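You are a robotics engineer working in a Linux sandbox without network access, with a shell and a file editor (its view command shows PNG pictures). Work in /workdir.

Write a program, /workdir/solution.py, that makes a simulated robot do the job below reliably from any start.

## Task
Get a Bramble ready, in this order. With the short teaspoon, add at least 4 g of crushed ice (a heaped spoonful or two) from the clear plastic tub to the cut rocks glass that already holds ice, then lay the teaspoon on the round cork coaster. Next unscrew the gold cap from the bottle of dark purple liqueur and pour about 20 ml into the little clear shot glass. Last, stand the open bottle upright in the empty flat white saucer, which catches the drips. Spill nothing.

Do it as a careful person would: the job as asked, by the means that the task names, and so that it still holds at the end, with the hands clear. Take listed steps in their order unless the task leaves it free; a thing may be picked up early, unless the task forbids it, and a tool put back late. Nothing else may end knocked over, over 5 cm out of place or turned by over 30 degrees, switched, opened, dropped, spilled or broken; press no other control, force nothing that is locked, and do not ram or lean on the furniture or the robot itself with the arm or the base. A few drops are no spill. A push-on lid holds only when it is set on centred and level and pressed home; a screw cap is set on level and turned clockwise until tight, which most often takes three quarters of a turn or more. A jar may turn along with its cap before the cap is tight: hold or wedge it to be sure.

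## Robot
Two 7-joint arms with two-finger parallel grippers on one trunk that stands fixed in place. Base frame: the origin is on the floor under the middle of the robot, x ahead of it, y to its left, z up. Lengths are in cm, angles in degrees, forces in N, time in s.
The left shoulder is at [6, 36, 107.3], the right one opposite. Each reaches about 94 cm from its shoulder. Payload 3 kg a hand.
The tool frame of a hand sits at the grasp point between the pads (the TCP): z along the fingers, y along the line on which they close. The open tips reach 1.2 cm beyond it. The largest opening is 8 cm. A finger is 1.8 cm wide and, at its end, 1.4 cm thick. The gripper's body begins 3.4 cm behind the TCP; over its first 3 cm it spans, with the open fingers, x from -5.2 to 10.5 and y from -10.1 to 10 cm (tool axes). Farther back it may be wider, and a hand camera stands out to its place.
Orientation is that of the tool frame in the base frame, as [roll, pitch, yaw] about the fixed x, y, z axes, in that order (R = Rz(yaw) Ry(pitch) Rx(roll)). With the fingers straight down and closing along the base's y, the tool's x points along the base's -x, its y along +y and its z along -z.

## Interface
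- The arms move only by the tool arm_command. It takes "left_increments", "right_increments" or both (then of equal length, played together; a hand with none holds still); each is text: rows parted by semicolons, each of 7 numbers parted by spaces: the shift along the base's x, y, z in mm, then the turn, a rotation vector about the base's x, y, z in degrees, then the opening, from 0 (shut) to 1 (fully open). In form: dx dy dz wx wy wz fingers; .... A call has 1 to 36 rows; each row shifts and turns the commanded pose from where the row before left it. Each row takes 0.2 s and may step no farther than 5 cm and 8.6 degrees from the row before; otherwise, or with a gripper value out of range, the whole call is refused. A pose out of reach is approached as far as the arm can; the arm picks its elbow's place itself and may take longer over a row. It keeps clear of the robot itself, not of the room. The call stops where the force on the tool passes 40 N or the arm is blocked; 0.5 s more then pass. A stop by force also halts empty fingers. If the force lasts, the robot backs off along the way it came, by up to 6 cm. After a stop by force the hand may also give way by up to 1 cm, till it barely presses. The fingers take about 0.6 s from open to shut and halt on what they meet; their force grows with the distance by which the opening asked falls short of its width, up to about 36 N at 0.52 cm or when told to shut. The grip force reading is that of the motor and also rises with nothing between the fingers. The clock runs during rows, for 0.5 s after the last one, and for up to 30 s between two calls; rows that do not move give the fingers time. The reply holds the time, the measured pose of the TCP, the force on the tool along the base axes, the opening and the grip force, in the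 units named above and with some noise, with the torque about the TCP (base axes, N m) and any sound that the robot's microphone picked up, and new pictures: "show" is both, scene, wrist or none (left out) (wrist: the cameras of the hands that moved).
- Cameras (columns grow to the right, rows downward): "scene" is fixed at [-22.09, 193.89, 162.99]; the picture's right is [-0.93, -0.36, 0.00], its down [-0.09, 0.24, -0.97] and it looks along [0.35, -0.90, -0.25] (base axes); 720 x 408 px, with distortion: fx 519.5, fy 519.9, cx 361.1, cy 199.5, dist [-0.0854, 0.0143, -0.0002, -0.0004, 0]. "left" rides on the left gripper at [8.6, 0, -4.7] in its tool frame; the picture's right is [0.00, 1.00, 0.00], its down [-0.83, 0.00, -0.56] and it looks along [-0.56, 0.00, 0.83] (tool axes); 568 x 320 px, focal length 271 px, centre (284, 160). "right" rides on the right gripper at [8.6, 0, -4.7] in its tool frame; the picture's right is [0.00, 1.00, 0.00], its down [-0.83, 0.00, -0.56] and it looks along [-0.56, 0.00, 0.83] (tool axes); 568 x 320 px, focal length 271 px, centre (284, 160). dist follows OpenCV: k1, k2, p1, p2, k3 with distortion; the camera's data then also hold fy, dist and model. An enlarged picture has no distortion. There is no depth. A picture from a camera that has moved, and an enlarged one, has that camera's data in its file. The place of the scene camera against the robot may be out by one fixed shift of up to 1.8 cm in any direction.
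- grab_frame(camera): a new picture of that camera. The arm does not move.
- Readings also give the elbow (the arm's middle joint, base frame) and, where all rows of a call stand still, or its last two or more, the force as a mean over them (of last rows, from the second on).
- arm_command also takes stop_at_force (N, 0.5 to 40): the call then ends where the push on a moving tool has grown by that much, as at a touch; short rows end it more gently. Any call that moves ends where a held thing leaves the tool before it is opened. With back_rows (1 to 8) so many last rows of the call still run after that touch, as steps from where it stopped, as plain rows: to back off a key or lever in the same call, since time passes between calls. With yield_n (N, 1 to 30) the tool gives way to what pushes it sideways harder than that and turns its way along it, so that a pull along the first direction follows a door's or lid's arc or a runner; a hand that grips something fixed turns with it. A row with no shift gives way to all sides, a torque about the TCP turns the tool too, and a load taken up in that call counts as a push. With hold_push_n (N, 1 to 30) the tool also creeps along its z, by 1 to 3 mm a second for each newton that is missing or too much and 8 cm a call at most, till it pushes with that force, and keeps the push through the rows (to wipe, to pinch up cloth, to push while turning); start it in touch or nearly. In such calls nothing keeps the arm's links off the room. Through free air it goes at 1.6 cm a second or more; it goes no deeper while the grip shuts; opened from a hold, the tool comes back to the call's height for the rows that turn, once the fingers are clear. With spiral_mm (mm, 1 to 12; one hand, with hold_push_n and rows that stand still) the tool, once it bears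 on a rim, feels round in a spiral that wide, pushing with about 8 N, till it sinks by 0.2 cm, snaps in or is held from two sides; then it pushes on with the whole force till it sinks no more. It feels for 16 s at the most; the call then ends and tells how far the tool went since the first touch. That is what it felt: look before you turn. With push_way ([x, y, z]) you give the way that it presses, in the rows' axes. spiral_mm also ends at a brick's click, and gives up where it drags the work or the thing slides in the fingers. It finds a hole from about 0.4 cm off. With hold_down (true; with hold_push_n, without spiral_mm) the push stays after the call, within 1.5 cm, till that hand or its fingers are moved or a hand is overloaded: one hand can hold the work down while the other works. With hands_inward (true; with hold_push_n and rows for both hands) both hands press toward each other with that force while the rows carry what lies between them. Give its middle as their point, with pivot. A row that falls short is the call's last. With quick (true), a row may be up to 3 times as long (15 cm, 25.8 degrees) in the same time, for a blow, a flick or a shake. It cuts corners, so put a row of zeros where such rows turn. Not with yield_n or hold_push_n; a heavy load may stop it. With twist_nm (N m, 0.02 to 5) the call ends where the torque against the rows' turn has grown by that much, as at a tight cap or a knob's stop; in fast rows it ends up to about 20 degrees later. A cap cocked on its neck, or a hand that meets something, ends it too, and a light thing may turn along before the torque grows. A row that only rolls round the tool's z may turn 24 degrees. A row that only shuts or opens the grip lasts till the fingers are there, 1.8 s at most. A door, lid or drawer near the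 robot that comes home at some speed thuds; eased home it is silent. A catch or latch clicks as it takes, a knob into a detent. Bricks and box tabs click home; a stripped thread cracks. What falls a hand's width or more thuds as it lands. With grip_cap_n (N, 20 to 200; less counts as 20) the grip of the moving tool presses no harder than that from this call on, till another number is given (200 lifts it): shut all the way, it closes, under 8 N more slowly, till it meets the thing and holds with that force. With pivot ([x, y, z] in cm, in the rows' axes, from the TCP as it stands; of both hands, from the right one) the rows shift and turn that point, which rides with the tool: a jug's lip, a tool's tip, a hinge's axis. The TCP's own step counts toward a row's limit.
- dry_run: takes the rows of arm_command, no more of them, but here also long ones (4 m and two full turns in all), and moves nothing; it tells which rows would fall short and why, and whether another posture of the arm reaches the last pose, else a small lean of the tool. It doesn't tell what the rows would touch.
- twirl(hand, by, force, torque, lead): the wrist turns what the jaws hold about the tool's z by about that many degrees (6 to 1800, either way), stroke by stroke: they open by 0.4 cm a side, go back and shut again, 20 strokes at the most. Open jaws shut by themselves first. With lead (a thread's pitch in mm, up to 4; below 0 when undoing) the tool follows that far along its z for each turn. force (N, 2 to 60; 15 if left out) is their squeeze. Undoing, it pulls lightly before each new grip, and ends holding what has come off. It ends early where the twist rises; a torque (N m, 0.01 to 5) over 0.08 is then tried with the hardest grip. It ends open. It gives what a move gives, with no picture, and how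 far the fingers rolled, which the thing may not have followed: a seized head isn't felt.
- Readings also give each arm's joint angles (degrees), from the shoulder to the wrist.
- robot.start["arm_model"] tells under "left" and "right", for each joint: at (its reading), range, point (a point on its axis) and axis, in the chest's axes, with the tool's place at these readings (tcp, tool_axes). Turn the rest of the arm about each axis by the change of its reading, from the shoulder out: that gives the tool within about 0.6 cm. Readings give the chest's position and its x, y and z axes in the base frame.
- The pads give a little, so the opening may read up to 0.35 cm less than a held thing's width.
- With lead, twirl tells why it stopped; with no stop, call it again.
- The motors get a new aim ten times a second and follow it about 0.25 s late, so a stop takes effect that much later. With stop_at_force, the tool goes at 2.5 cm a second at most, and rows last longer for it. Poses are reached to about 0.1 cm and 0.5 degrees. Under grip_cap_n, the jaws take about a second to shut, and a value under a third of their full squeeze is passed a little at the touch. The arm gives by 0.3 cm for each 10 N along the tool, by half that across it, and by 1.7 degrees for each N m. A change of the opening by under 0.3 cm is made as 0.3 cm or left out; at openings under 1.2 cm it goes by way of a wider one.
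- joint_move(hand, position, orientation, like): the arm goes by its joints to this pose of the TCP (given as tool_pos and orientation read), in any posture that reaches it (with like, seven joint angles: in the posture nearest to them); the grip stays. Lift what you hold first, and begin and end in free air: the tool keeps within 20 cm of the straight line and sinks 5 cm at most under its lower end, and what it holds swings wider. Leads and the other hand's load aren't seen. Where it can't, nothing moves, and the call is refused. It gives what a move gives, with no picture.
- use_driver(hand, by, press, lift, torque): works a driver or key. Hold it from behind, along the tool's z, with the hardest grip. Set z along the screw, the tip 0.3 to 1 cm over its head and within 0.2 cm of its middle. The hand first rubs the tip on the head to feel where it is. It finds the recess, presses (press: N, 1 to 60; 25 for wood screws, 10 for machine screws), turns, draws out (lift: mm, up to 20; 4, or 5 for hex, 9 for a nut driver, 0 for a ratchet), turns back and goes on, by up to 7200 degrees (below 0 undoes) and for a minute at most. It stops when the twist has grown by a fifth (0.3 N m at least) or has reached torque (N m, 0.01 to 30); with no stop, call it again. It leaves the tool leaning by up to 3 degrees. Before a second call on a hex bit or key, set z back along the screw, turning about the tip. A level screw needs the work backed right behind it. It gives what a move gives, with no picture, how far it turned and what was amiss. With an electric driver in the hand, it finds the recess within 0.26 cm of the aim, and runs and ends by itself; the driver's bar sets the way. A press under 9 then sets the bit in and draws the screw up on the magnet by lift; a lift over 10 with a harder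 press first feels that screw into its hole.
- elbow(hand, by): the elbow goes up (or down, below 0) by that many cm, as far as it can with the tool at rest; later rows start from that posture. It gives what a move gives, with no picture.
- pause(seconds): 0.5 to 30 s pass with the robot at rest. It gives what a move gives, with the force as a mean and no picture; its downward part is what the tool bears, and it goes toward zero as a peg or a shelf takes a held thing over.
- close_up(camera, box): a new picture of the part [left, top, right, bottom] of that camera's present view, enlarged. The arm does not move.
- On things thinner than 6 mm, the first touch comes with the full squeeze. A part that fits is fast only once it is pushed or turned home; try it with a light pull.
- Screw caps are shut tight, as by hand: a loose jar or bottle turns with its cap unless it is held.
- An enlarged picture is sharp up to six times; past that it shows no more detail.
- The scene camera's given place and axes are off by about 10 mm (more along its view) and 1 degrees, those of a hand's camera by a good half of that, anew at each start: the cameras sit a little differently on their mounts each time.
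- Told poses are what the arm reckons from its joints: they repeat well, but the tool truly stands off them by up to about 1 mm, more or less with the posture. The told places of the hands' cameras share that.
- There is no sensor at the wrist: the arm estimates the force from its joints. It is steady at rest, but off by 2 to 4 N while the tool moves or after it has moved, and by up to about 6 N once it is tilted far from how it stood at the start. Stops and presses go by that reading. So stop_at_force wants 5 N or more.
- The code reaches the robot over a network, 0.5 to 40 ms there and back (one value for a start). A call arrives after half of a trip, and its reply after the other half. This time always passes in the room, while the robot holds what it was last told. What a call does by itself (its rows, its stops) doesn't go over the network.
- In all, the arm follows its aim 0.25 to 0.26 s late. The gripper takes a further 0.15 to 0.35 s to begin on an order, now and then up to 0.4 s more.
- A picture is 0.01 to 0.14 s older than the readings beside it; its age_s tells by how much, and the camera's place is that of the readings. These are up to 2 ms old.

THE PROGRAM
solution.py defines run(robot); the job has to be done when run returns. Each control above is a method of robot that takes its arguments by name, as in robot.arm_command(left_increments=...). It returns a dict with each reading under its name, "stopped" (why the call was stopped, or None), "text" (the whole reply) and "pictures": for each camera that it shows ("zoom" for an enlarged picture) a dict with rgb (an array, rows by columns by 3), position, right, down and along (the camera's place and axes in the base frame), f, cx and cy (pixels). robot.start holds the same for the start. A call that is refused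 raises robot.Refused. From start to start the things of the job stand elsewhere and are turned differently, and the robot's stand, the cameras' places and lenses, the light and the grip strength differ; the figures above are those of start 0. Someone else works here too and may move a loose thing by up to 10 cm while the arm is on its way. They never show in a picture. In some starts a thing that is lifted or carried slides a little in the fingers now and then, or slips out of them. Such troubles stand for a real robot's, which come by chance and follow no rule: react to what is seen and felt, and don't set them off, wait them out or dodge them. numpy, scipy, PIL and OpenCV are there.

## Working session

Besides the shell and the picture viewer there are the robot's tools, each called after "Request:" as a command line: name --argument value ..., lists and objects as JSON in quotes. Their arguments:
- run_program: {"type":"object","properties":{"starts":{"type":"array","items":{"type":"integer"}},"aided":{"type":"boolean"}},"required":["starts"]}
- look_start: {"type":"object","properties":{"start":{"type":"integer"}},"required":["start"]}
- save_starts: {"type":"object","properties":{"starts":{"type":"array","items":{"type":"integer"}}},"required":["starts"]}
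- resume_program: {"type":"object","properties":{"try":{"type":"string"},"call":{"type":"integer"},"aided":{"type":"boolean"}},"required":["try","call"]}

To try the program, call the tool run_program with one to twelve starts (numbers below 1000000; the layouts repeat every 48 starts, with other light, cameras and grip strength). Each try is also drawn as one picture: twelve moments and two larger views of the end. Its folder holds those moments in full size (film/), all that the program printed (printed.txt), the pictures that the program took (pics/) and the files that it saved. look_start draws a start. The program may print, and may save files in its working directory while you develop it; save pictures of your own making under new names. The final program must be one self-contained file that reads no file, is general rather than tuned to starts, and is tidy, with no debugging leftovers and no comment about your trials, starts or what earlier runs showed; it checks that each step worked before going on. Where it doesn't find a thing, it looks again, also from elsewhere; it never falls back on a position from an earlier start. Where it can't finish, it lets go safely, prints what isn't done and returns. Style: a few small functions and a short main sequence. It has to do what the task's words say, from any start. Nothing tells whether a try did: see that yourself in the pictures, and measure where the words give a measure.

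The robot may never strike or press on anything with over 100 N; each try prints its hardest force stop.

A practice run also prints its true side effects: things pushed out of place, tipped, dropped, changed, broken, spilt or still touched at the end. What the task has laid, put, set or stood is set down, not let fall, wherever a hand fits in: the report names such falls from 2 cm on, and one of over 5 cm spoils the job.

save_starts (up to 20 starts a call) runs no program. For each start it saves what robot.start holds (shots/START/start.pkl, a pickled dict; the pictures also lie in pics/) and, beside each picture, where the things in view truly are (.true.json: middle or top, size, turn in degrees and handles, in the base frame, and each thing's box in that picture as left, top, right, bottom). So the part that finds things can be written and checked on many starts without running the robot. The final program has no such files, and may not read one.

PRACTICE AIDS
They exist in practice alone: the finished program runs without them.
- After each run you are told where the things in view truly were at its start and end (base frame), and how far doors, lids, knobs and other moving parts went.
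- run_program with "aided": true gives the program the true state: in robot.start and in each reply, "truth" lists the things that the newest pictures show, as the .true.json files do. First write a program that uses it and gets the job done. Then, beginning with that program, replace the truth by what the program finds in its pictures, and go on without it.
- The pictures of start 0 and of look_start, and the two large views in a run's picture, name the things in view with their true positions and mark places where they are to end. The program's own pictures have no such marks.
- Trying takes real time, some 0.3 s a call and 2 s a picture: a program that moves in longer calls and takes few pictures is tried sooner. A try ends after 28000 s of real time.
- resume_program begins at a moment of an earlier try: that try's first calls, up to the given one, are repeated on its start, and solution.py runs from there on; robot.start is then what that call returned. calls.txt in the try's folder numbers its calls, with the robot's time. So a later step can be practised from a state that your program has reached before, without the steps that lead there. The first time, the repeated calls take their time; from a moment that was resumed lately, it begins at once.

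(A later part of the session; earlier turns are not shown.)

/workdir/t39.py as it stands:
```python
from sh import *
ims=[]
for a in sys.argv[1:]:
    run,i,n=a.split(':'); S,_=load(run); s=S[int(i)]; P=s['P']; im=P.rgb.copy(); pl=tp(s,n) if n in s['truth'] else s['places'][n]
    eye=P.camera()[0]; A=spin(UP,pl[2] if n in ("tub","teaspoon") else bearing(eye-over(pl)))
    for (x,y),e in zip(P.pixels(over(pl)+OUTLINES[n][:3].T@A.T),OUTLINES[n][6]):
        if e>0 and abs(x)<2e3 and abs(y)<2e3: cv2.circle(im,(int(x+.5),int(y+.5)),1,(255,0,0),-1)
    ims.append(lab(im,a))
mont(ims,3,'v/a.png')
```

Request:
run_program --starts '[6,7,10,11,1,3,12,28]' --aided true

```text
start 6: the program ran to its end; ended at 627 s after 530 calls; force stops 0; side effects: none; picture: runs/020_start6/film.png
truly, at the start (base frame, cm): teaspoon middle [49.7, 23.7, 90.7], turned 117.0 degrees; ice tub middle [67.0, 30.0, 94.3], turned 90.0 degrees; cut rocks glass middle [65.2, 7.8, 94.8], turned -54.0 degrees; spare coaster middle [58.7, 49.2, 90.3], turned -10.0 degrees; blackberry liqueur bottle middle [69.4, -28.1, 101.1], turned 163.0 degrees; shot glass middle [54.0, 4.5, 93.0], turned 100.0 degrees; lemon slice dish middle [59.3, -10.2, 90.9], turned 106.0 degrees; lid middle [69.4, -28.1, 111.6], turned 163.0 degrees; stemmed bell jigger middle [88.5, 42.3, 97.3], turned 90.0 degrees; steel shaker middle [84.5, -22.5, 99.8], turned 90.0 degrees; spirit measure middle [79.5, -12.5, 95.4], turned 90.0 degrees; blackberry middle [78.1, 55.1, 92.4], turned -72.0 degrees; bar spoon middle [76.6, -29.5, 91.4], turned 91.0 degrees
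truly, at the end (base frame, cm): teaspoon middle [58.8, 49.8, 91.2], turned -76.0 degrees; ice tub middle [67.0, 30.0, 94.3], turned 90.0 degrees; cut rocks glass middle [65.2, 7.8, 94.8], turned -54.0 degrees; spare coaster middle [58.8, 49.2, 90.3], turned -10.0 degrees; blackberry liqueur bottle middle [49.9, 14.8, 101.1], turned -175.0 degrees; shot glass middle [54.0, 4.5, 93.0], turned 100.0 degrees; lemon slice dish middle [59.3, -10.2, 90.9], turned 106.0 degrees; lemon half middle [53.0, -70.0, 94.0], turned 140.0 degrees; lemon half middle [59.0, -61.5, 94.0], turned -170.0 degrees
truly, parts that move: top bar drawer unit drawer slides from 0 (shut) to 475 (open) mm: 0 at the start, 0 to 0 on the way, 0 at the end
sight shot glass left False miss 0.1/0 ['0.08', '0.31'] shot 53 t 378.4
  sight shot glass left False miss 0.1/0 ['0.24', '0.40'] shot 54 t 383.3
Setback: the shot glass is not to be found.
  sight shot glass left False miss 0.1/0 ['0.35', '0.36'] shot 57 t 412.7
  sight shot glass left False miss 0.1/0 ['0.27', '0.35'] shot 58 t 418.5
  sight shot glass left False miss 0.1/0 ['0.27', '0.35'] shot 59 t 422.2
  sight shot glass left False miss 0.1/0 ['0.17', '0.35'] shot 60 t 428.0
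  sight shot glass left False miss 0.1/0 ['0.27', '0.42'] shot 61 t 433.4
  sight shot glass left False miss 0.1/0 ['0.08', '0.28'] shot 62 t 437.1
  sight shot glass left False miss 0.1/0 ['0.17', '0.41'] shot 63 t 441.9
  sight shot glass left False miss 0.1/0 ['0.34', '0.35'] shot 68 t 480.6
  sight shot glass left False miss 0.1/0 ['0.25', '0.35'] shot 69 t 486.9
  sight shot glass left False miss 0.1/0 ['0.28', '0.36'] shot 70 t 490.7
  sight shot glass left False miss 0.1/0 ['0.18', '0.38'] shot 71 t 496.1
  sight shot glass left False miss 0.1/0 ['0.26', '0.38'] shot 72 t 501.3
  sight shot glass left False miss 0.1/0 ['0.07', '0.31'] shot 73 t 505.7
  sight shot glass left False miss 0.1/0 ['0.24', '0.38'] shot 74 t 509.1
Setback: the shot glass is not to be found.
  sight shot glass left False miss 0.1/0 ['0.35', '0.37'] shot 75 t 526.2
  sight shot glass left False miss 0.1/0 ['0.26', '0.38'] shot 76 t 530.7
  sight shot glass left False miss 0.1/0 ['0.28', '0.39'] shot 77 t 534.3
  sight shot glass left False miss 0.1/0 ['0.21', '0.39'] shot 78 t 539.8
  sight shot glass left False miss 0.1/0 ['0.26', '0.39'] shot 79 t 545.1
  sight shot glass left False miss 0.1/0 ['0.08', '0.33'] shot 80 t 548.8
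  sight shot glass left False miss 0.1/0 ['0.19', '0.33'] shot 81 t 553.7
Setback: the shot glass is not to be found.
  sight shot glass left False miss 0.1/0 ['0.34', '0.36'] shot 82 t 571.1
  sight shot glass left False miss 0.1/0 ['0.29', '0.35'] shot 83 t 575.4
  sight shot glass left False miss 0.1/0 ['0.30', '0.36'] shot 84 t 579.0
  sight shot glass left False miss 0.1/0 ['0.18', '0.38'] shot 85 t 584.5
  sight shot glass left False miss 0.1/0 ['0.26', '0.39'] shot 86 t 590.7
  sight shot glass left False miss 0.1/0 ['0.09', '0.33'] shot 87 t 594.3
  sight shot glass left False miss 0.1/0 ['0.22', '0.38'] shot 88 t 597.6
Setback: the shot glass is not to be found.
= pour 302-603 cpu 57
Not done: pouring the liqueur, standing the bottle in the saucer.
end 627 real 1028

start 7: the program ran to its end; ended at 377 s after 313 calls; force stops 0; side effects: none; picture: runs/020_start7/film.png
truly, at the start (base frame, cm): teaspoon middle [55.2, 21.4, 90.7], turned -140.0 degrees; ice tub middle [72.0, 30.0, 94.3], turned 90.0 degrees; cut rocks glass middle [71.4, 4.9, 94.8], turned -22.0 degrees; spare coaster middle [56.9, 36.1, 90.3], turned 85.0 degrees; blackberry liqueur bottle middle [65.0, -34.9, 101.1], turned 64.0 degrees; shot glass middle [57.4, -1.2, 93.0], turned 88.0 degrees; lemon slice dish middle [63.5, -18.7, 90.9], turned 123.0 degrees; lid middle [65.0, -34.9, 111.6], turned 64.0 degrees
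truly, at the end (base frame, cm): teaspoon middle [56.8, 36.7, 91.2], turned -59.0 degrees; ice tub middle [72.0, 30.0, 94.3], turned 90.0 degrees; cut rocks glass middle [71.4, 4.9, 94.8], turned -22.0 degrees; spare coaster middle [56.9, 36.1, 90.3], turned 85.0 degrees; blackberry liqueur bottle middle [63.8, -18.3, 101.6], turned 116.0 degrees; shot glass middle [57.4, -1.2, 93.0], turned 88.0 degrees; lemon slice dish middle [63.5, -18.7, 90.9], turned 123.0 degrees; lemon half middle [58.0, -70.0, 94.0], turned 140.0 degrees; lid middle [53.9, 49.1, 91.0], turned 23.0 degrees
= survey 0-50 cpu 22 roc 0.1 coa 0.2 bot 0.1 sho 0.1 sau 0.1 tub 0.2 tea 0.2 board 85
  sight tub left False miss 0.1/0 ['0.46', '0.40'] shot 16 t 84.6
  sight tub left False miss 0.0/0 ['0.47', '0.38'] shot 19 t 102.7
= add_ice 50-159 cpu 11 ice 2.6-6.2 1.14 0.27 1.01 0.23
  sight bottle right True miss 0.9/0 ['0.75'] shot 34 t 191.3
  sight bottle right True miss 0.9/0 ['0.64'] shot 35 t 192.5
= uncap 184-245 cpu 3 cap [-0.1  0.1  0.1] 0.84
= pour 267-344 cpu 9 74.7:0 79.8:0 86.3:0 86.7:0 86.7:8 86.7:7 87.2:8 87.2:11 87.2:13 87.7:15 87.7:18 82.5:20
  sight bottle right True miss 0.9/0 ['0.68'] shot 80 t 364.7
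Done: the ice is in, and 20 ml are poured.
end 377 real 783

start 10: the program ran to its end; ended at 1372 s after 1520 calls; force stops 0; side effects: liqueur is still touched; picture: runs/020_start10/film.png
truly, at the start (base frame, cm): teaspoon middle [59.3, 21.4, 90.7], turned -121.0 degrees; ice tub middle [77.0, 25.0, 94.3], turned 90.0 degrees; cut rocks glass middle [75.9, 6.5, 94.8], turned -127.0 degrees; spare coaster middle [61.7, 39.7, 90.3], turned -66.0 degrees; blackberry liqueur bottle middle [78.9, -35.7, 101.1], turned -19.0 degrees; shot glass middle [70.3, -11.4, 93.0], turned -82.0 degrees; lemon slice dish middle [60.3, -46.3, 90.9], turned 109.0 degrees; lid middle [78.9, -35.7, 111.6], turned -19.0 degrees
truly, at the end (base frame, cm): teaspoon middle [61.6, 40.3, 91.2], turned -80.0 degrees; ice tub middle [77.0, 25.0, 94.3], turned 90.0 degrees; cut rocks glass middle [75.9, 6.5, 94.8], turned -127.0 degrees; spare coaster middle [61.5, 39.7, 90.3], turned -65.0 degrees; blackberry liqueur bottle middle [70.0, -24.0, 108.8], turned 24.0 degrees; shot glass middle [70.3, -11.4, 93.0], turned -82.0 degrees; lemon slice dish middle [60.3, -46.3, 90.9], turned 109.0 degrees; spirit measure middle [89.5, -17.5, 95.4], turned 90.0 degrees; bar spoon middle [86.6, -34.5, 91.4], turned 91.0 degrees; steel shaker middle [94.5, -27.5, 99.8], turned 90.0 degrees; bar mat middle [99.8, -27.2, 90.5], turned 90.0 degrees; small shaker tin middle [107.5, -21.5, 97.4], turned 90.0 degrees; coil strainer middle [102.2, -40.0, 91.6], turned 158.0 degrees; top bar drawer unit drawer middle [79.5, -54.5, 77.7], slid to 0.0 (shut 0.0, open 47.5); lemon half middle [69.0, -66.5, 94.0], turned -170.0 degrees
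truly, parts that move: top bar drawer unit drawer slides from 0 (shut) to 475 (open) mm: 0 at the start, 0 to 0 on the way, 0 at the end; second bar drawer unit drawer slides from 0 (shut) to 475 (open) mm: 0 at the start, 0 to 0 on the way, 0 at the end
-19 -> [-0.9  0.5 -5. ] -30 w 5.92 shot 377
Setback: the level in the shot glass does not rise.
Setback: there is no room to pour.
= pour 823-1370 cpu 83 74.5:0 74.5:0 74.5:0 74.9:0 74.9:0 75.3:0 75.3:0 75.7:0 75.7:0 76.1:0 76.1:0 76.6:0 76.5:0 76.9:0 76.9:0 77.2:0 77.6:0 77.6:0 77.6:0 78.0:0 78.0:0 78.5:0 78.4:0 78.9:0 78.8:0 79.3:0 79.3:0 79.7:0 79.7:0 80.1:0 80.1:0 80.5:0 80.5:0 80.9:0 80.9:0 81.3:0 81.3:0 81.6:0 82.2:0 82.1:0 82.1:0 82.4:0 82.4:0 82.9:0 82.9:0 83.3:0 83.2:0 83.7:0 83.7:0 84.1:0 84.1:0 84.5:0 84.5:0 84.9:0 84.9:0 85.4:0 85.4:0 85.8:0 85.8:0 85.8:0 86.2:0 86.2:0 86.6:0 86.6:0 87.0:0 87.5:0 87.5:0 87.5:0 87.8:0 88.4:0 88.3:0 88.3:0 88.7:0 88.7:0 89.2:0 89.1:0 89.5:0 89.5:0 90.0:0 90.0:0 90.0:0 90.4:0 90.4:0 90.9:0 90.9:0 91.3:0 91.3:0 91.8:0 91.8:0 92.2:0 92.2:0 92.2:0 92.7:0 92.7:0 93.1:0 93.1:0 93.5:0 93.5:0 93.9:0 93.9:0 74.2:0 74.3:0 74.8:0 75.9:0 76.5:0 76.5:0 76.8:0 76.8:0 77.3:0 77.3:0 77.6:0 77.6:0 77.9:0 78.4:0 78.4:0 78.4:0 78.7:0 79.3:0 79.2:0 79.2:0 79.5:0 79.5:0 80.0:0 80.0:0 80.3:0 80.3:0 80.9:0 80.8:0 81.2:0 81.1:0 81.7:0 81.7:0 81.9:0 82.0:0 82.5:0 82.5:0 83.3:0 83.6:0 83.6:0 83.9:0 83.9:0 84.4:0 84.4:0 84.7:0 84.7:0 85.2:0 85.2:0 85.5:0 85.5:0 86.0:0 86.0:0 86.3:0 86.3:0 86.8:0 86.8:0 87.1:0 87.1:0 87.7:0 87.6:0 87.9:0 87.9:0 88.2:0 88.7:0 88.7:0 88.7:0 89.0:0 89.6:0 89.5:0 89.5:0 89.8:0 89.8:0 90.3:0 90.3:0 90.6:0 90.6:0 91.2:0 91.1:0 91.4:0 91.4:0 92.0:0 92.0:0 92.3:0 92.9:0 92.9:0 93.5:0 93.5:0 93.8:0 93.8:0 75.3:0 75.9:0 76.2:0 76.2:0 76.8:0 77.4:0 78.8:0 79.1:0 79.8:0 79.8:0 80.3:0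 80.3:0 80.6:0 80.6:0 81.1:0 81.1:0 81.9:0 82.4:0 83.2:0 83.2:0 83.7:0 83.7:0 84.0:0 84.0:0 84.6:0 84.5:0 84.8:0 84.8:0 85.4:0 85.3:0 85.6:0 85.6:0 85.9:0 86.5:0 86.4:0 86.4:0 87.2:0 88.1:0 88.3:0 88.3:0 88.3:0 88.8:0 89.2:0 89.1:0 89.1:0 89.7:0 90.0:0 90.0:0 90.0:0 90.5:0 90.8:0 90.8:0 90.8:0 91.1:0 91.9:0 91.9:0 92.7:0 93.5:0 93.5:0 94.1:0 74.7:0 74.7:0 74.7:0 75.1:0 76.2:0 77.2:0 78.7:0 78.6:0 79.9:0 80.0:0 80.1:0 80.3:0 80.5:0 80.7:0 80.8:0 81.1:0 81.1:0 81.7:0 81.9:0 82.0:0 81.9:0 82.2:0 82.5:0 82.3:0 82.9:0 82.8:0 83.2:0 83.2:0 83.5:0 84.0:0 84.0:0 84.0:0 84.3:0 84.3:0 84.8:0 84.8:0 85.1:0 85.7:0 86.0:0 86.5:0 86.5:0 86.6:0 86.8:0 86.8:0 87.3:0 87.6:0 87.6:0 87.6:0 88.1:0 88.4:0 88.4:0 88.4:0 88.9:0 89.2:0 89.2:0 89.2:0 89.5:0 90.0:0 90.0:0 90.2:0 90.3:0 90.9:0 91.1:0 91.6:0 91.6:0 91.9:0 91.9:0 92.5:0 92.4:0 92.7:0 92.7:0 93.2:0 93.2:0 93.5:0 93.5:0
Not done: pouring the liqueur, standing the bottle in the saucer.
end 1372 real 2248

start 11: the program ran to its end; ended at 529 s after 442 calls; force stops 0; side effects: none; picture: runs/020_start11/film.png
truly, at the start (base frame, cm): teaspoon middle [53.0, 10.8, 90.7], turned 109.0 degrees; ice tub middle [72.0, 20.0, 94.3], turned 90.0 degrees; cut rocks glass middle [68.2, -4.4, 94.8], turned 164.0 degrees; spare coaster middle [59.9, 36.7, 90.3], turned 90.0 degrees; blackberry liqueur bottle middle [70.3, -19.1, 101.1], turned 57.0 degrees; shot glass middle [57.6, -12.5, 93.0], turned 145.0 degrees; lemon slice dish middle [64.1, -35.6, 90.9], turned -118.0 degrees; lid middle [70.3, -19.1, 111.6], turned 57.0 degrees
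truly, at the end (base frame, cm): teaspoon middle [60.0, 37.6, 91.2], turned -100.0 degrees; ice tub middle [72.0, 20.0, 94.3], turned 90.0 degrees; cut rocks glass middle [68.2, -4.4, 94.8], turned 164.0 degrees; spare coaster middle [59.9, 36.5, 90.3], turned 90.0 degrees; blackberry liqueur bottle middle [54.6, -3.5, 101.1], turned 40.0 degrees; shot glass middle [57.6, -12.5, 93.0], turned 145.0 degrees; lemon slice dish middle [64.1, -35.6, 90.9], turned -118.0 degrees
truly, parts that move: cat's switch slides from 0 (shut) to 8 (open) mm: 0 at the start, 0 to 0 on the way, 0 at the end
 sight shot glass left False miss 0.1/0 ['0.26', '0.34'] shot 47 t 311.2
  sight shot glass left False miss 0.1/0 ['0.18', '0.36'] shot 48 t 314.4
  sight shot glass left False miss 0.1/0 ['0.14', '0.38'] shot 49 t 318.9
  sight shot glass left False miss 0.1/0 ['0.18', '0.35'] shot 50 t 322.5
  sight shot glass left False miss 0.1/0 ['0.18', '0.37'] shot 51 t 325.9
  sight shot glass left False miss 0.1/0 ['0.34', '0.43'] shot 52 t 331.2
Setback: the shot glass is not to be found.
  sight shot glass left False miss 0.1/0 ['0.31', '0.33'] shot 60 t 394.5
  sight shot glass left False miss 0.1/0 ['0.26', '0.36'] shot 61 t 398.5
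  sight shot glass left False miss 0.1/0 ['0.27', '0.33'] shot 62 t 401.0
  sight shot glass left False miss 0.1/0 ['0.15', '0.34'] shot 63 t 403.9
  sight shot glass left False miss 0.1/0 ['0.22', '0.40'] shot 64 t 408.0
  sight shot glass left False miss 0.1/0 ['0.18', '0.27'] shot 65 t 412.2
  sight shot glass left False miss 0.1/0 ['0.13', '0.37'] shot 66 t 417.8
  sight shot glass left False miss 0.1/0 ['0.35', '0.43'] shot 67 t 422.7
Setback: the shot glass is not to be found.
  sight shot glass left False miss 0.1/0 ['0.30', '0.32'] shot 68 t 437.4
  sight shot glass left False miss 0.1/0 ['0.27', '0.33'] shot 69 t 441.3
  sight shot glass left False miss 0.1/0 ['0.25', '0.32'] shot 70 t 443.7
  sight shot glass left False miss 0.1/0 ['0.14', '0.38'] shot 71 t 446.6
  sight shot glass left False miss 0.1/0 ['0.20', '0.47'] shot 72 t 450.6
  sight shot glass left False miss 0.1/0 ['0.20', '0.26'] shot 73 t 454.9
  sight shot glass left False miss 0.1/0 ['0.12', '0.36'] shot 74 t 459.7
  sight shot glass left False miss 0.1/0 ['0.34', '0.43'] shot 75 t 464.4
Setback: the shot glass is not to be found.
  sight shot glass left False miss 0.1/0 ['0.32', '0.32'] shot 76 t 476.6
  sight shot glass left False miss 0.1/0 ['0.26', '0.33'] shot 77 t 480.3
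  sight shot glass left False miss 0.1/0 ['0.27', '0.32'] shot 78 t 483.1
  sight shot glass left False miss 0.1/0 ['0.15', '0.33'] shot 79 t 486.2
  sight shot glass left False miss 0.1/0 ['0.18', '0.34'] shot 80 t 490.3
  sight shot glass left False miss 0.1/0 ['0.19', '0.26'] shot 81 t 494.8
  sight shot glass left False miss 0.1/0 ['0.15', '0.38'] shot 82 t 499.8
  sight shot glass left False miss 0.1/0 ['0.35', '0.43'] shot 83 t 503.8
Setback: the shot glass is not to be found.
= pour 260-504 cpu 52
Not done: pouring the liqueur, standing the bottle in the saucer.
end 529 real 939

start 1: the program ran to its end; ended at 396 s after 320 calls; force stops 0; side effects: none; picture: runs/020_start1/film.png
truly, at the start (base frame, cm): teaspoon middle [50.2, 23.5, 90.7], turned 144.0 degrees; ice tub middle [67.0, 30.0, 94.3], turned 90.0 degrees; cut rocks glass middle [61.1, 10.9, 94.8], turned 101.0 degrees; spare coaster middle [57.8, 48.7, 90.3], turned 105.0 degrees; blackberry liqueur bottle middle [47.0, -4.4, 101.1], turned -173.0 degrees; shot glass middle [56.1, -4.7, 93.0], turned 146.0 degrees; lemon slice dish middle [57.3, -41.1, 90.9], turned -113.0 degrees; lid middle [47.0, -4.4, 111.6], turned -173.0 degrees
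truly, at the end (base frame, cm): teaspoon middle [57.8, 49.2, 91.2], turned -100.0 degrees; ice tub middle [67.0, 30.0, 94.3], turned 90.0 degrees; cut rocks glass middle [61.1, 10.9, 94.8], turned 100.0 degrees; spare coaster middle [57.8, 48.7, 90.3], turned 105.0 degrees; blackberry liqueur bottle middle [57.3, -40.8, 101.6], turned 122.0 degrees; shot glass middle [56.1, -4.7, 93.0], turned 146.0 degrees; lemon slice dish middle [57.3, -41.1, 90.9], turned -113.0 degrees; lemon half middle [53.0, -70.0, 94.0], turned 140.0 degrees; lemon half middle [59.0, -61.5, 94.0], turned -170.0 degrees
truly, parts that move: top bar drawer unit drawer slides from 0 (shut) to 475 (open) mm: 0 at the start, 0 to 0 on the way, 0 at the end
= survey 0-52 cpu 23 roc 0.1 coa 0.1 bot 0.0 sho 0.1 sau 0.1 tub 0.1 tea 0.2 board 83
= add_ice 52-179 cpu 13 ice 2.6-6.2 1.54 0.34 1.44 0.36
= uncap 202-259 cpu 3 cap [ 0.   0.1 -0.1] 0.80
= pour 280-364 cpu 11 85.8:0 85.8:0 86.2:0 86.2:3 86.2:6 86.2:8 86.6:9 86.6:12 86.6:13 86.6:16 86.6:17 87.0:18 87.0:20 82.1:20
  sight bottle right True miss 1.1/0 ['0.52', '0.52'] shot 81 t 383.3
Done: the ice is in, and 20 ml are poured.
end 396 real 785

start 3: the program ran to its end; ended at 383 s after 316 calls; force stops 0; side effects: none; picture: runs/020_start3/film.png
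truly, at the start (base frame, cm): teaspoon middle [51.8, 19.4, 90.7], turned -89.0 degrees; ice tub middle [67.0, 25.0, 94.3], turned 90.0 degrees; cut rocks glass middle [67.2, 8.2, 94.8], turned -180.0 degrees; spare coaster middle [56.3, 42.8, 90.3], turned -62.0 degrees; blackberry liqueur bottle middle [62.0, -19.7, 101.1], turned 141.0 degrees; shot glass middle [53.7, 3.1, 93.0], turned 38.0 degrees; lemon slice dish middle [56.5, -41.6, 90.9], turned 2.0 degrees; lid middle [62.0, -19.7, 111.6], turned 141.0 degrees; steel shaker middle [84.5, -27.5, 99.8], turned 90.0 degrees; spirit measure middle [79.5, -17.5, 95.4], turned 90.0 degrees; bar spoon middle [76.6, -34.5, 91.4], turned 91.0 degrees
truly, at the end (base frame, cm): teaspoon middle [56.4, 43.4, 91.2], turned -100.0 degrees; ice tub middle [67.0, 25.0, 94.3], turned 90.0 degrees; cut rocks glass middle [67.2, 8.2, 94.8], turned -180.0 degrees; spare coaster middle [56.3, 42.8, 90.3], turned -62.0 degrees; blackberry liqueur bottle middle [56.3, -41.5, 101.6], turned 108.0 degrees; shot glass middle [53.7, 3.1, 93.0], turned 38.0 degrees; lemon slice dish middle [56.5, -41.6, 90.9], turned 2.0 degrees; lemon half middle [53.0, -75.0, 94.0], turned 140.0 degrees; lemon half middle [59.0, -66.5, 94.0], turned -170.0 degrees
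truly, parts that move: top bar drawer unit drawer slides from 0 (shut) to 475 (open) mm: 0 at the start, 0 to 0 on the way, 0 at the end
= survey 0-50 cpu 22 roc 0.3 coa 0.1 bot 0.1 sho 0.1 sau 0.2 tub 0.1 tea 0.3 board 84
= add_ice 50-174 cpu 15 ice 2.8-6.6 1.22 0.22 1.33 0.20
  sight bottle right True miss 1.3/0 ['0.66'] shot 35 t 206.6
= uncap 198-256 cpu 3 cap [ 0.  -0.  -0.1] 0.79
= pour 277-350 cpu 9 86.5:0 86.5:0 86.9:5 86.9:8 86.9:12 86.9:14 86.9:15 86.9:17 86.9:18 87.3:19 82.3:20
  sight bottle right True miss 1.1/0 ['0.60', '0.60'] shot 79 t 371.2
Done: the ice is in, and 20 ml are poured.
end 383 real 792

start 12: the program ran to its end; ended at 602 s after 486 calls; force stops 0; side effects: none; picture: runs/020_start12/film.png
truly, at the start (base frame, cm): teaspoon middle [59.4, 31.9, 90.7], turned 123.0 degrees; ice tub middle [75.0, 29.9, 94.3], turned -91.0 degrees; cut rocks glass middle [73.6, 12.6, 94.8], turned 88.0 degrees; spare coaster middle [63.3, 49.9, 90.3], turned -19.0 degrees; blackberry liqueur bottle middle [79.4, -18.3, 101.1], turned 15.0 degrees; shot glass middle [64.4, 2.5, 93.0], turned 134.0 degrees; lemon slice dish middle [65.2, -40.6, 90.9], turned -1.0 degrees; lid middle [79.4, -18.3, 111.6], turned 15.0 degrees; steel shaker middle [94.5, -22.5, 99.8], turned 90.0 degrees; spirit measure middle [89.5, -12.5, 95.4], turned 90.0 degrees; bar spoon middle [86.6, -29.5, 91.4], turned 91.0 degrees
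truly, at the end (base frame, cm): teaspoon middle [63.1, 50.4, 91.2], turned -80.0 degrees; ice tub middle [75.0, 29.9, 94.3], turned -91.0 degrees; cut rocks glass middle [73.6, 12.6, 94.8], turned 88.0 degrees; spare coaster middle [63.3, 49.9, 90.3], turned -19.0 degrees; blackberry liqueur bottle middle [64.8, -40.2, 101.6], turned -6.0 degrees; shot glass middle [64.4, 2.5, 93.0], turned 134.0 degrees; lemon slice dish middle [65.2, -40.6, 90.9], turned -1.0 degrees
truly, parts that move: right glass cupboard door turns from 0 (shut) to 108 (open) degrees: 0 at the start, 0 to 0 on the way, 0 at the end; top bar drawer unit drawer slides from 0 (shut) to 475 (open) mm: 0 at the start, 0 to 0 on the way, 0 at the end
  sight teaspoon left False miss 5.0/123 ['0.05', '0.42'] shot 8 t 50.7
  sight teaspoon left True miss 0.7/7 ['0.02', '0.42'] shot 9 t 56.4
= survey 0-56 cpu 26 roc 0.1 coa 0.4 bot 0.1 sho 0.1 sau 0.1 tub 0.0 tea 0.7 board 86
  sight teaspoon left True miss 1.5/2 ['0.45', '0.42'] shot 14 t 76.1
  sight teaspoon left True miss 1.4/1 ['0.37', '0.37'] shot 15 t 81.5
  ** MOVED teaspoon [59.4 31.9 90.7] -> [59.6 29.6 90.7] yaw 123.0 125.0 tilt 3 t 81.5 83.6
  sight teaspoon left True miss 0.8/1 ['0.48', '0.57'] shot 16 t 83.6
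  ** MOVED teaspoon [59.6 29.6 90.7] -> [60.1 22.8 90.7] yaw 125.0 127.0 tilt 13 t 83.6 86.0
  stop: arm_command stopped in row 4 (left hand): the held thing left the tool; the commanded pose is now the measured one t 145.3 ['add_ice', 'take_spoon', 'follow']
Setback: the left arm did not get there: stopped in row 4 (left hand): the held thing left the tool; the commanded pose is now the measured one.
Setback: the teaspoon has turned on edge.
= add_ice 56-380 cpu 44 ice 3.0-6.8 ice 2.8-6.8 1.39 1.44 ice 3.0-6.4 1.54 0.21 1.63 0.40
= uncap 406-475 cpu 2 cap [-0.1  0.1  0.1] 0.81
= pour 496-570 cpu 9 85.4:0 85.4:0 85.7:5 85.7:6 86.0:9 85.9:11 85.9:15 85.9:17 85.9:18 81.0:18
Done: the ice is in, and 18 ml are poured.
end 602 real 1023

start 28: the program ran to its end; ended at 482 s after 413 calls; force stops 0; side effects: none; picture: runs/020_start28/film.png
truly, at the start (base frame, cm): teaspoon middle [54.4, 19.9, 90.7], turned -174.0 degrees; ice tub middle [72.0, 25.0, 94.3], turned 90.0 degrees; cut rocks glass middle [71.9, 8.7, 94.8], turned -6.0 degrees; spare coaster middle [55.1, 39.5, 90.3], turned -136.0 degrees; blackberry liqueur bottle middle [51.7, -0.2, 101.1], turned -74.0 degrees; shot glass middle [66.0, -4.6, 93.0], turned -16.0 degrees; lemon slice dish middle [62.5, -38.2, 90.9], turned -128.0 degrees; lid middle [51.7, -0.2, 111.6], turned -74.0 degrees
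truly, at the end (base frame, cm): teaspoon middle [55.0, 40.1, 91.2], turned -80.0 degrees; ice tub middle [72.0, 25.0, 94.3], turned 90.0 degrees; cut rocks glass middle [71.9, 8.7, 94.8], turned -6.0 degrees; spare coaster middle [55.1, 39.5, 90.3], turned -136.0 degrees; blackberry liqueur bottle middle [62.2, -38.0, 101.6], turned -120.0 degrees; shot glass middle [66.0, -4.6, 93.0], turned -16.0 degrees; lemon slice dish middle [62.5, -38.2, 90.9], turned -128.0 degrees; lemon half middle [58.0, -75.0, 94.0], turned 140.0 degrees
truly, parts that move: cat's switch slides from 0 (shut) to 8 (open) mm: 0 at the start, 0 to 0 on the way, 0 at the end
= survey 0-49 cpu 22 roc 0.1 coa 0.1 bot 0.0 sho 0.2 sau 0.1 tub 0.2 tea 0.3 board 84
  sight tub left False miss 0.2/0 ['0.43', '0.38'] shot 16 t 83.8
  sight tub left False miss 0.2/0 ['0.45', '0.40'] shot 19 t 101.6
  sight rocks glass left False miss 0.1/0 ['0.41', '0.31'] shot 20 t 113.8
  sight rocks glass right True miss 1.4/0 ['0.56', '0.56'] shot 21 t 118.4
  sight rocks glass left False miss 1.4/0 ['0.30', '0.34'] shot 22 t 125.5
  sight rocks glass left False miss 0.2/0 ['0.40', '0.30'] shot 24 t 139.8
  sight rocks glass left False miss 0.5/0 ['0.35', '0.32'] shot 26 t 152.9
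  stop: arm_command stopped in row 20 (left hand): the arm was blocked (forearm on something outside); the commanded pose is now the measured one t 157.8 ['add_ice', 'tip_into_glass', 'follow']
Setback: the left arm did not get there: stopped in row 20 (left hand): the arm was blocked (forearm on something outside); the commanded pose is now the measured one.
= add_ice 49-270 cpu 25 ice 2.8-6.4 0.94 0.38 ice 2.8-5.6 1.30 0.37 1.20 0.27
= uncap 293-349 cpu 3 cap [-0.1 -0.  -0.2] 0.86
= pour 371-451 cpu 9 74.7:0 76.4:0 83.6:0 84.5:0 85.1:0 86.0:0 86.3:0 86.5:4 86.5:8 86.5:11 86.5:13 86.5:14 86.9:16 86.9:18 81.8:19
  sight bottle right True miss 1.2/0 ['0.59', '0.59'] shot 98 t 469.3
Done: the ice is in, and 19 ml are poured.
end 482 real 969
```

```bash
cd /workdir && cut -c1-250 runs/020_start10/log.txt | awk '/== uncap/{p=1} p' | grep -v "sight shot glass left False" | head -70
```

```text
== uncap 732.3 call 537
  sight bottle right True miss 0.2/0 ['0.62'] shot 82 t 739.3
  sight bottle right True miss 0.7/0 ['0.54', '0.52'] shot 83 t 740.5
  sight bottle right True miss 0.1/0 ['0.65'] shot 84 t 741.6
  stop: twirl it has come off its thread and is still held t 801.0 ['run', 'persist', 'persist']
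= uncap 732-803 cpu 2 cap [ 0.  -0.  -0.1] 0.82
== put_cap_away 803.1 call 565
  stop: arm_command stopped in row 15 (left hand): the force on the tool changed by as much as was asked; the commanded pose now lies on the row's line, as far along as the tool go t 816.9 ['put_cap_aside', 'put_aside', 'set_down']
= put_cap_away 803-823 cpu 1
== pour 823.0 call 578
  sight shot glass left True miss 0.3/0 ['0.80'] shot 87 t 827.6
  sight shot glass left True miss 0.3/0 ['0.85'] shot 88 t 847.0
  refit neck True off [-0.  -0.  -0.2] 0 -> [-0.3  0.2 -2.9] -8 w 5.92 shot 89
  sight shot glass left True miss 0.2/0 ['0.83'] shot 191 t 962.4
  sight shot glass left True miss 0.3/0 ['0.83'] shot 192 t 977.2
  refit neck True off [-0.2  0.2 -2.8] -9 -> [-0.6  0.4 -5.2] -19 w 5.92 shot 193
  sight rocks glass left True miss 0.2/0 ['0.66'] shot 288 t 1084.4
  sight coaster left True miss 0.1/0 ['0.65'] shot 289 t 1089.2
  sight shot glass left True miss 0.2/0 ['0.83'] shot 290 t 1094.1
  sight saucer left True miss 0.1/0 ['0.73'] shot 291 t 1098.8
  sight tub left True miss 0.2/0 ['0.80'] shot 292 t 1105.6
  sight teaspoon left True miss 0.8/1 ['0.46', '0.46'] shot 293 t 1110.2
  sight cap left True miss 0.2/0 ['0.85'] shot 294 t 1115.7
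  sight shot glass left True miss 0.2/0 ['0.81'] shot 295 t 1126.8
  sight shot glass left True miss 0.3/0 ['0.84'] shot 296 t 1142.1
  refit neck False off [-0.6  0.3 -5.2] -19 -> [-0.6  0.3 -5.2] -19 w 5.92 shot 297
  sight shot glass left True miss 0.3/0 ['0.85'] shot 375 t 1238.7
  sight shot glass left True miss 0.2/0 ['0.84'] shot 376 t 1256.4
  refit neck True off [-0.6  0.3 -5.3] -19 -> [-0.9  0.5 -5. ] -30 w 5.92 shot 377
  sight shot glass left True miss 0.2/0 ['0.83'] shot 464 t 1365.7
= pour 823-1370 cpu 83 74.5:0 74.5:0 74.5:0 74.9:0 74.9:0 75.3:0 75.3:0 75.7:0 75.7:0 76.1:0 76.1:0 76.6:0 76.5:0 76.9:0 76.9:0 77.2:0 77.6:0 77.6:0 77.6:0 78.0:0 78.0:0 78.5:0 78.4:0 78.9:0 78.8:0 79.3:0 79.3:0 79.7:0 79.7:0 80.1:0 80.1:0 80.5:0 80.
end 1372 real 2248
```

View /workdir/runs/020_start10/film.png

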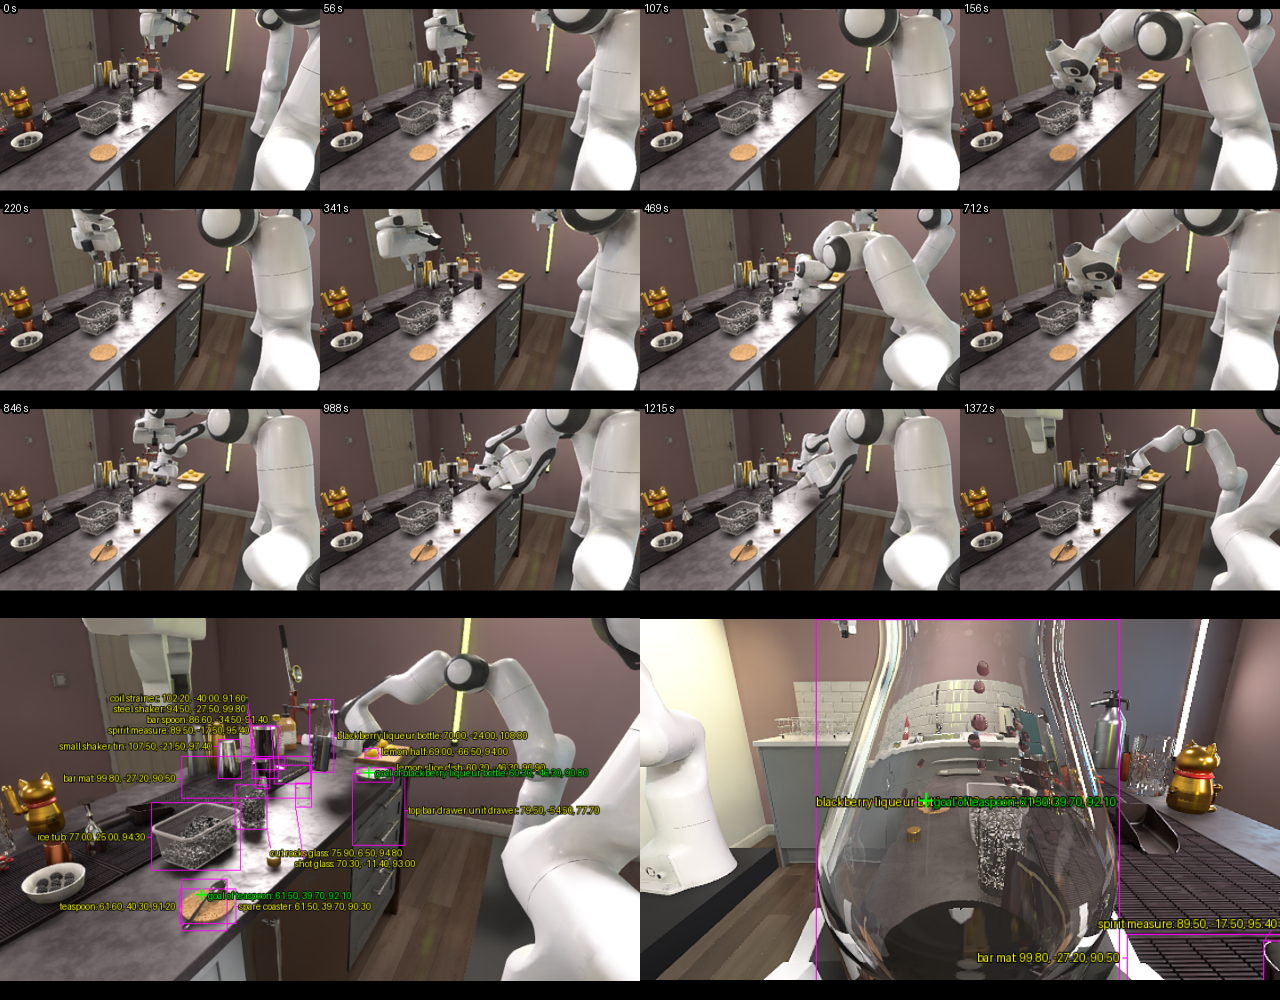

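```bash
cd /workdir && cut -c1-200 runs/020_start10/log.txt | awk '/== uncap/{exit} 1' | grep -v "^\["| sed 's/the commanded pose.*t /… t /' | head -120; head -c 3000 runs/020_start10/printed.txt | grep Setb
```

```text
== survey 0.0 call 0
  sight teaspoon left True miss 0.0/1 ['0.02', '0.46'] shot 8 t 52.0
= survey 0-52 cpu 24 roc 0.1 coa 0.2 bot 0.2 sho 0.2 sau 0.1 tub 0.2 tea 0.0 board 85
== add_ice 52.0 call 36
  sight tub left True miss 0.1/0 ['0.84'] shot 9 t 60.2
  sight teaspoon left True miss 0.1/1 ['0.53', '0.53'] shot 12 t 71.1
  ** MOVED teaspoon [59.3 21.4 90.7] -> [59.5 15.7 90.7] yaw -121.0 -120.0 tilt 13 t 71.1 73.5
  sight teaspoon left False miss 5.9/0 ['0.15', '0.42'] shot 13 t 73.5
  ** MOVED teaspoon [59.5 15.6 90.7] -> [59.3 13.4 90.7] yaw -120.0 -118.0 tilt 18 t 73.5 75.9
  sight teaspoon left True miss 0.3/3 ['0.04', '0.53'] shot 14 t 80.5
  sight teaspoon left True miss 0.4/4 ['0.54', '0.54'] shot 15 t 91.3
  sight teaspoon left True miss 0.4/4 ['0.57', '0.57'] shot 16 t 93.8
  refit empty bowl True off [-0.3 -0.   0.1] 27 -> [-0.3 -0.4  0.2] 23 w 0.51 shot 17
  sight tub left True miss 0.1/0 ['0.75'] shot 18 t 108.6
  sight tub left True miss 0.3/0 ['0.52', '0.34'] shot 19 t 110.4
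  sight rocks glass left True miss 0.2/0 ['0.59', '0.39'] shot 20 t 123.6
  refit empty bowl True off [-0.3 -0.4  0.1] 30 -> [-0.6 -0.5  0.1] 26 w 0.51 shot 23
  sight tub left True miss 0.1/0 ['0.58', '0.42'] shot 24 t 140.7
  sight tub left True miss 0.3/0 ['0.58', '0.39'] shot 25 t 143.1
  sight rocks glass left True miss 0.1/0 ['0.77'] shot 26 t 155.8
  stop: arm_command stopped in row 14 (left hand): the force on the tool changed by as much as was asked; … t 200.8 ['put_spoon
  sight tub left True miss 0.1/0 ['0.81'] shot 29 t 215.9
  sight teaspoon left True miss 0.2/2 ['0.41', '0.59'] shot 32 t 223.4
  sight teaspoon left True miss 0.2/1 ['0.57', '0.57'] shot 33 t 232.2
  sight teaspoon left True miss 0.4/2 ['0.67'] shot 34 t 234.4
  stop: arm_command stopped in row 16 (left hand): the force on the tool changed by as much as was asked; … t 256.4 ['put_spoon
  sight teaspoon left True miss 0.1/0 ['0.60', '0.60'] shot 35 t 264.2
  sight teaspoon left True miss 0.3/2 ['0.65'] shot 36 t 266.5
  stop: arm_command stopped in row 16 (left hand): the force on the tool changed by as much as was asked; … t 288.7 ['put_spoon
  sight teaspoon left True miss 0.2/1 ['0.56', '0.56'] shot 37 t 296.5
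  sight teaspoon left True miss 0.1/1 ['0.68'] shot 38 t 298.6
  stop: arm_command stopped in row 15 (left hand): the force on the tool changed by as much as was asked; … t 320.7 ['put_spoon
  sight rocks glass left True miss 0.0/0 ['0.74'] shot 39 t 336.2
  sight coaster left True miss 0.0/0 ['0.74'] shot 40 t 342.9
  sight bottle right True miss 0.1/0 ['0.72'] shot 41 t 346.1
  sight shot glass right True miss 0.1/0 ['0.84'] shot 42 t 350.5
  sight saucer right True miss 0.1/0 ['0.90'] shot 43 t 357.3
  sight tub left True miss 0.2/0 ['0.83'] shot 44 t 364.1
  sight teaspoon right True miss 0.1/3 ['0.56', '0.56'] shot 45 t 369.6
  sight tub left True miss 0.1/0 ['0.82'] shot 46 t 386.7
  sight teaspoon left True miss 0.1/0 ['0.53', '0.53'] shot 49 t 396.8
  sight teaspoon left True miss 0.0/0 ['0.70'] shot 50 t 399.3
  stop: arm_command stopped in row 17 (left hand): the force on the tool changed by as much as was asked; … t 421.9 ['put_spoon
  sight teaspoon left True miss 0.1/0 ['0.59', '0.59'] shot 51 t 429.6
  sight teaspoon left True miss 0.2/2 ['0.67'] shot 52 t 431.9
  stop: arm_command stopped in row 16 (left hand): the force on the tool changed by as much as was asked; … t 453.8 ['put_spoon
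  sight teaspoon left True miss 0.2/1 ['0.59', '0.59'] shot 53 t 461.5
  sight teaspoon left True miss 0.7/0 ['0.69'] shot 54 t 463.8
  stop: arm_command stopped in row 16 (left hand): the force on the tool changed by as much as was asked; … t 486.3 ['put_spoon
  sight tub left True miss 0.1/0 ['0.84'] shot 55 t 504.2
  sight teaspoon left True miss 0.3/1 ['0.59', '0.59'] shot 58 t 514.0
  sight teaspoon left True miss 0.7/0 ['0.68'] shot 59 t 516.4
  stop: arm_command stopped in row 17 (left hand): the force on the tool changed by as much as was asked; … t 539.7 ['put_spoon
  sight teaspoon left True miss 0.2/0 ['0.58', '0.57'] shot 60 t 547.9
  sight teaspoon left True miss 0.8/0 ['0.67'] shot 61 t 550.2
  stop: arm_command stopped in row 17 (left hand): the force on the tool changed by as much as was asked; … t 572.8 ['put_spoon
  sight teaspoon left True miss 0.2/1 ['0.57', '0.57'] shot 62 t 580.6
  sight teaspoon left True miss 0.1/0 ['0.66'] shot 63 t 583.0
  stop: arm_command stopped in row 15 (left hand): the force on the tool changed by as much as was asked; … t 605.0 ['put_spoon
  sight tub left True miss 0.1/0 ['0.81'] shot 64 t 623.7
  sight teaspoon left True miss 0.4/0 ['0.58', '0.58'] shot 67 t 633.6
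  sight teaspoon left True miss 0.6/1 ['0.66'] shot 68 t 635.9
  stop: arm_command stopped in row 15 (left hand): the force on the tool changed by as much as was asked; … t 658.1 ['put_spoon
  sight teaspoon left True miss 0.2/1 ['0.64'] shot 69 t 669.5
  sight teaspoon left True miss 0.2/1 ['0.63'] shot 70 t 671.1
  refit empty bowl True off [-0.2 -0.   0. ] 2 -> [-0.1  0.   0. ] 1 w 0.64 shot 71
  sight tub left True miss 0.1/0 ['0.66'] shot 72 t 685.1
  sight tub left True miss 0.2/0 ['0.56', '0.37'] shot 73 t 686.9
  sight rocks glass left True miss 0.1/0 ['0.65'] shot 74 t 700.4
= add_ice 52-710 cpu 101 ice 2.6-6.6 1.06 0.25 1.41 1.39 ice 2.8-4.8 ice 2.6-4.8 ice 2.6-4.8 ice 2.8-4.8 1.39 0.30
== lay_spoon 710.3 call 515
  refit empty bowl True off [-0.2  0.1 -0.1] 2 -> [-0.2  0.  -0.1] 2 w 0.64 shot 77
  sight coaster left True miss 0.1/0 ['0.72'] shot 78 t 716.9
  sight coaster left True miss 0.2/0 ['0.77'] shot 79 t 718.5
  stop: arm_command stopped in row 16 (left hand): the force on the tool changed by as much as was asked; … t 723.9 ['persist',
  sight teaspoon left True miss 0.1/1 ['0.50', '0.50'] shot 80 t 726.3
  sight coaster left True miss 0.1/0 ['0.67'] shot 81 t 726.3
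= lay_spoon 710-732 cpu 2
Setback: the teaspoon has turned on edge.
Setback: there is no room to take the teaspoon's handle.
Setback: there is no room to take the teaspoon's handle.
Setback: there is no room to take the teaspoon's handle.
Setback: the level in the shot glass does not rise.
Setback: the level in the shot glass does not rise.
Setback: the level in the shot glass does not rise.
Setback: the level in the shot glass does not rise.
Setback: there is no room to pour.
```

```bash
cd /workdir && grep -n "shot glass" runs/020_start6/log.txt | head -5; grep -n "shot glass" runs/020_start11/log.txt | head -5;  python3 t39.py "020_start6:39:shot glass" "020_start6:40:shot glass" "020_start6:41:shot glass" "020_start6:57:shot glass" "020_start6:62:shot glass" "020_start11:45:shot glass" "020_start11:46:shot glass" "020_start11:47:shot glass" "020_start11:52:shot glass"
```

```text
44:  sight shot glass left False miss 0.1/0 ['0.32', '0.34'] shot 41 t 307.4
45:  sight shot glass left False miss 0.1/0 ['0.26', '0.37'] shot 42 t 312.1
46:  sight shot glass left False miss 0.1/0 ['0.29', '0.37'] shot 43 t 315.8
47:  sight shot glass left False miss 0.1/0 ['0.16', '0.39'] shot 44 t 321.3
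48:  sight shot glass left False miss 0.1/0 ['0.25', '0.41'] shot 45 t 326.9
37:  sight shot glass left False miss 0.1/0 ['0.30', '0.35'] shot 37 t 264.0
38:  sight shot glass left False miss 0.1/0 ['0.24', '0.37'] shot 38 t 267.7
39:  sight shot glass left False miss 0.1/0 ['0.28', '0.33'] shot 39 t 270.0
40:  sight shot glass left False miss 0.1/0 ['0.17', '0.34'] shot 40 t 273.2
41:  sight shot glass left False miss 0.1/0 ['0.15', '0.38'] shot 41 t 277.0
```

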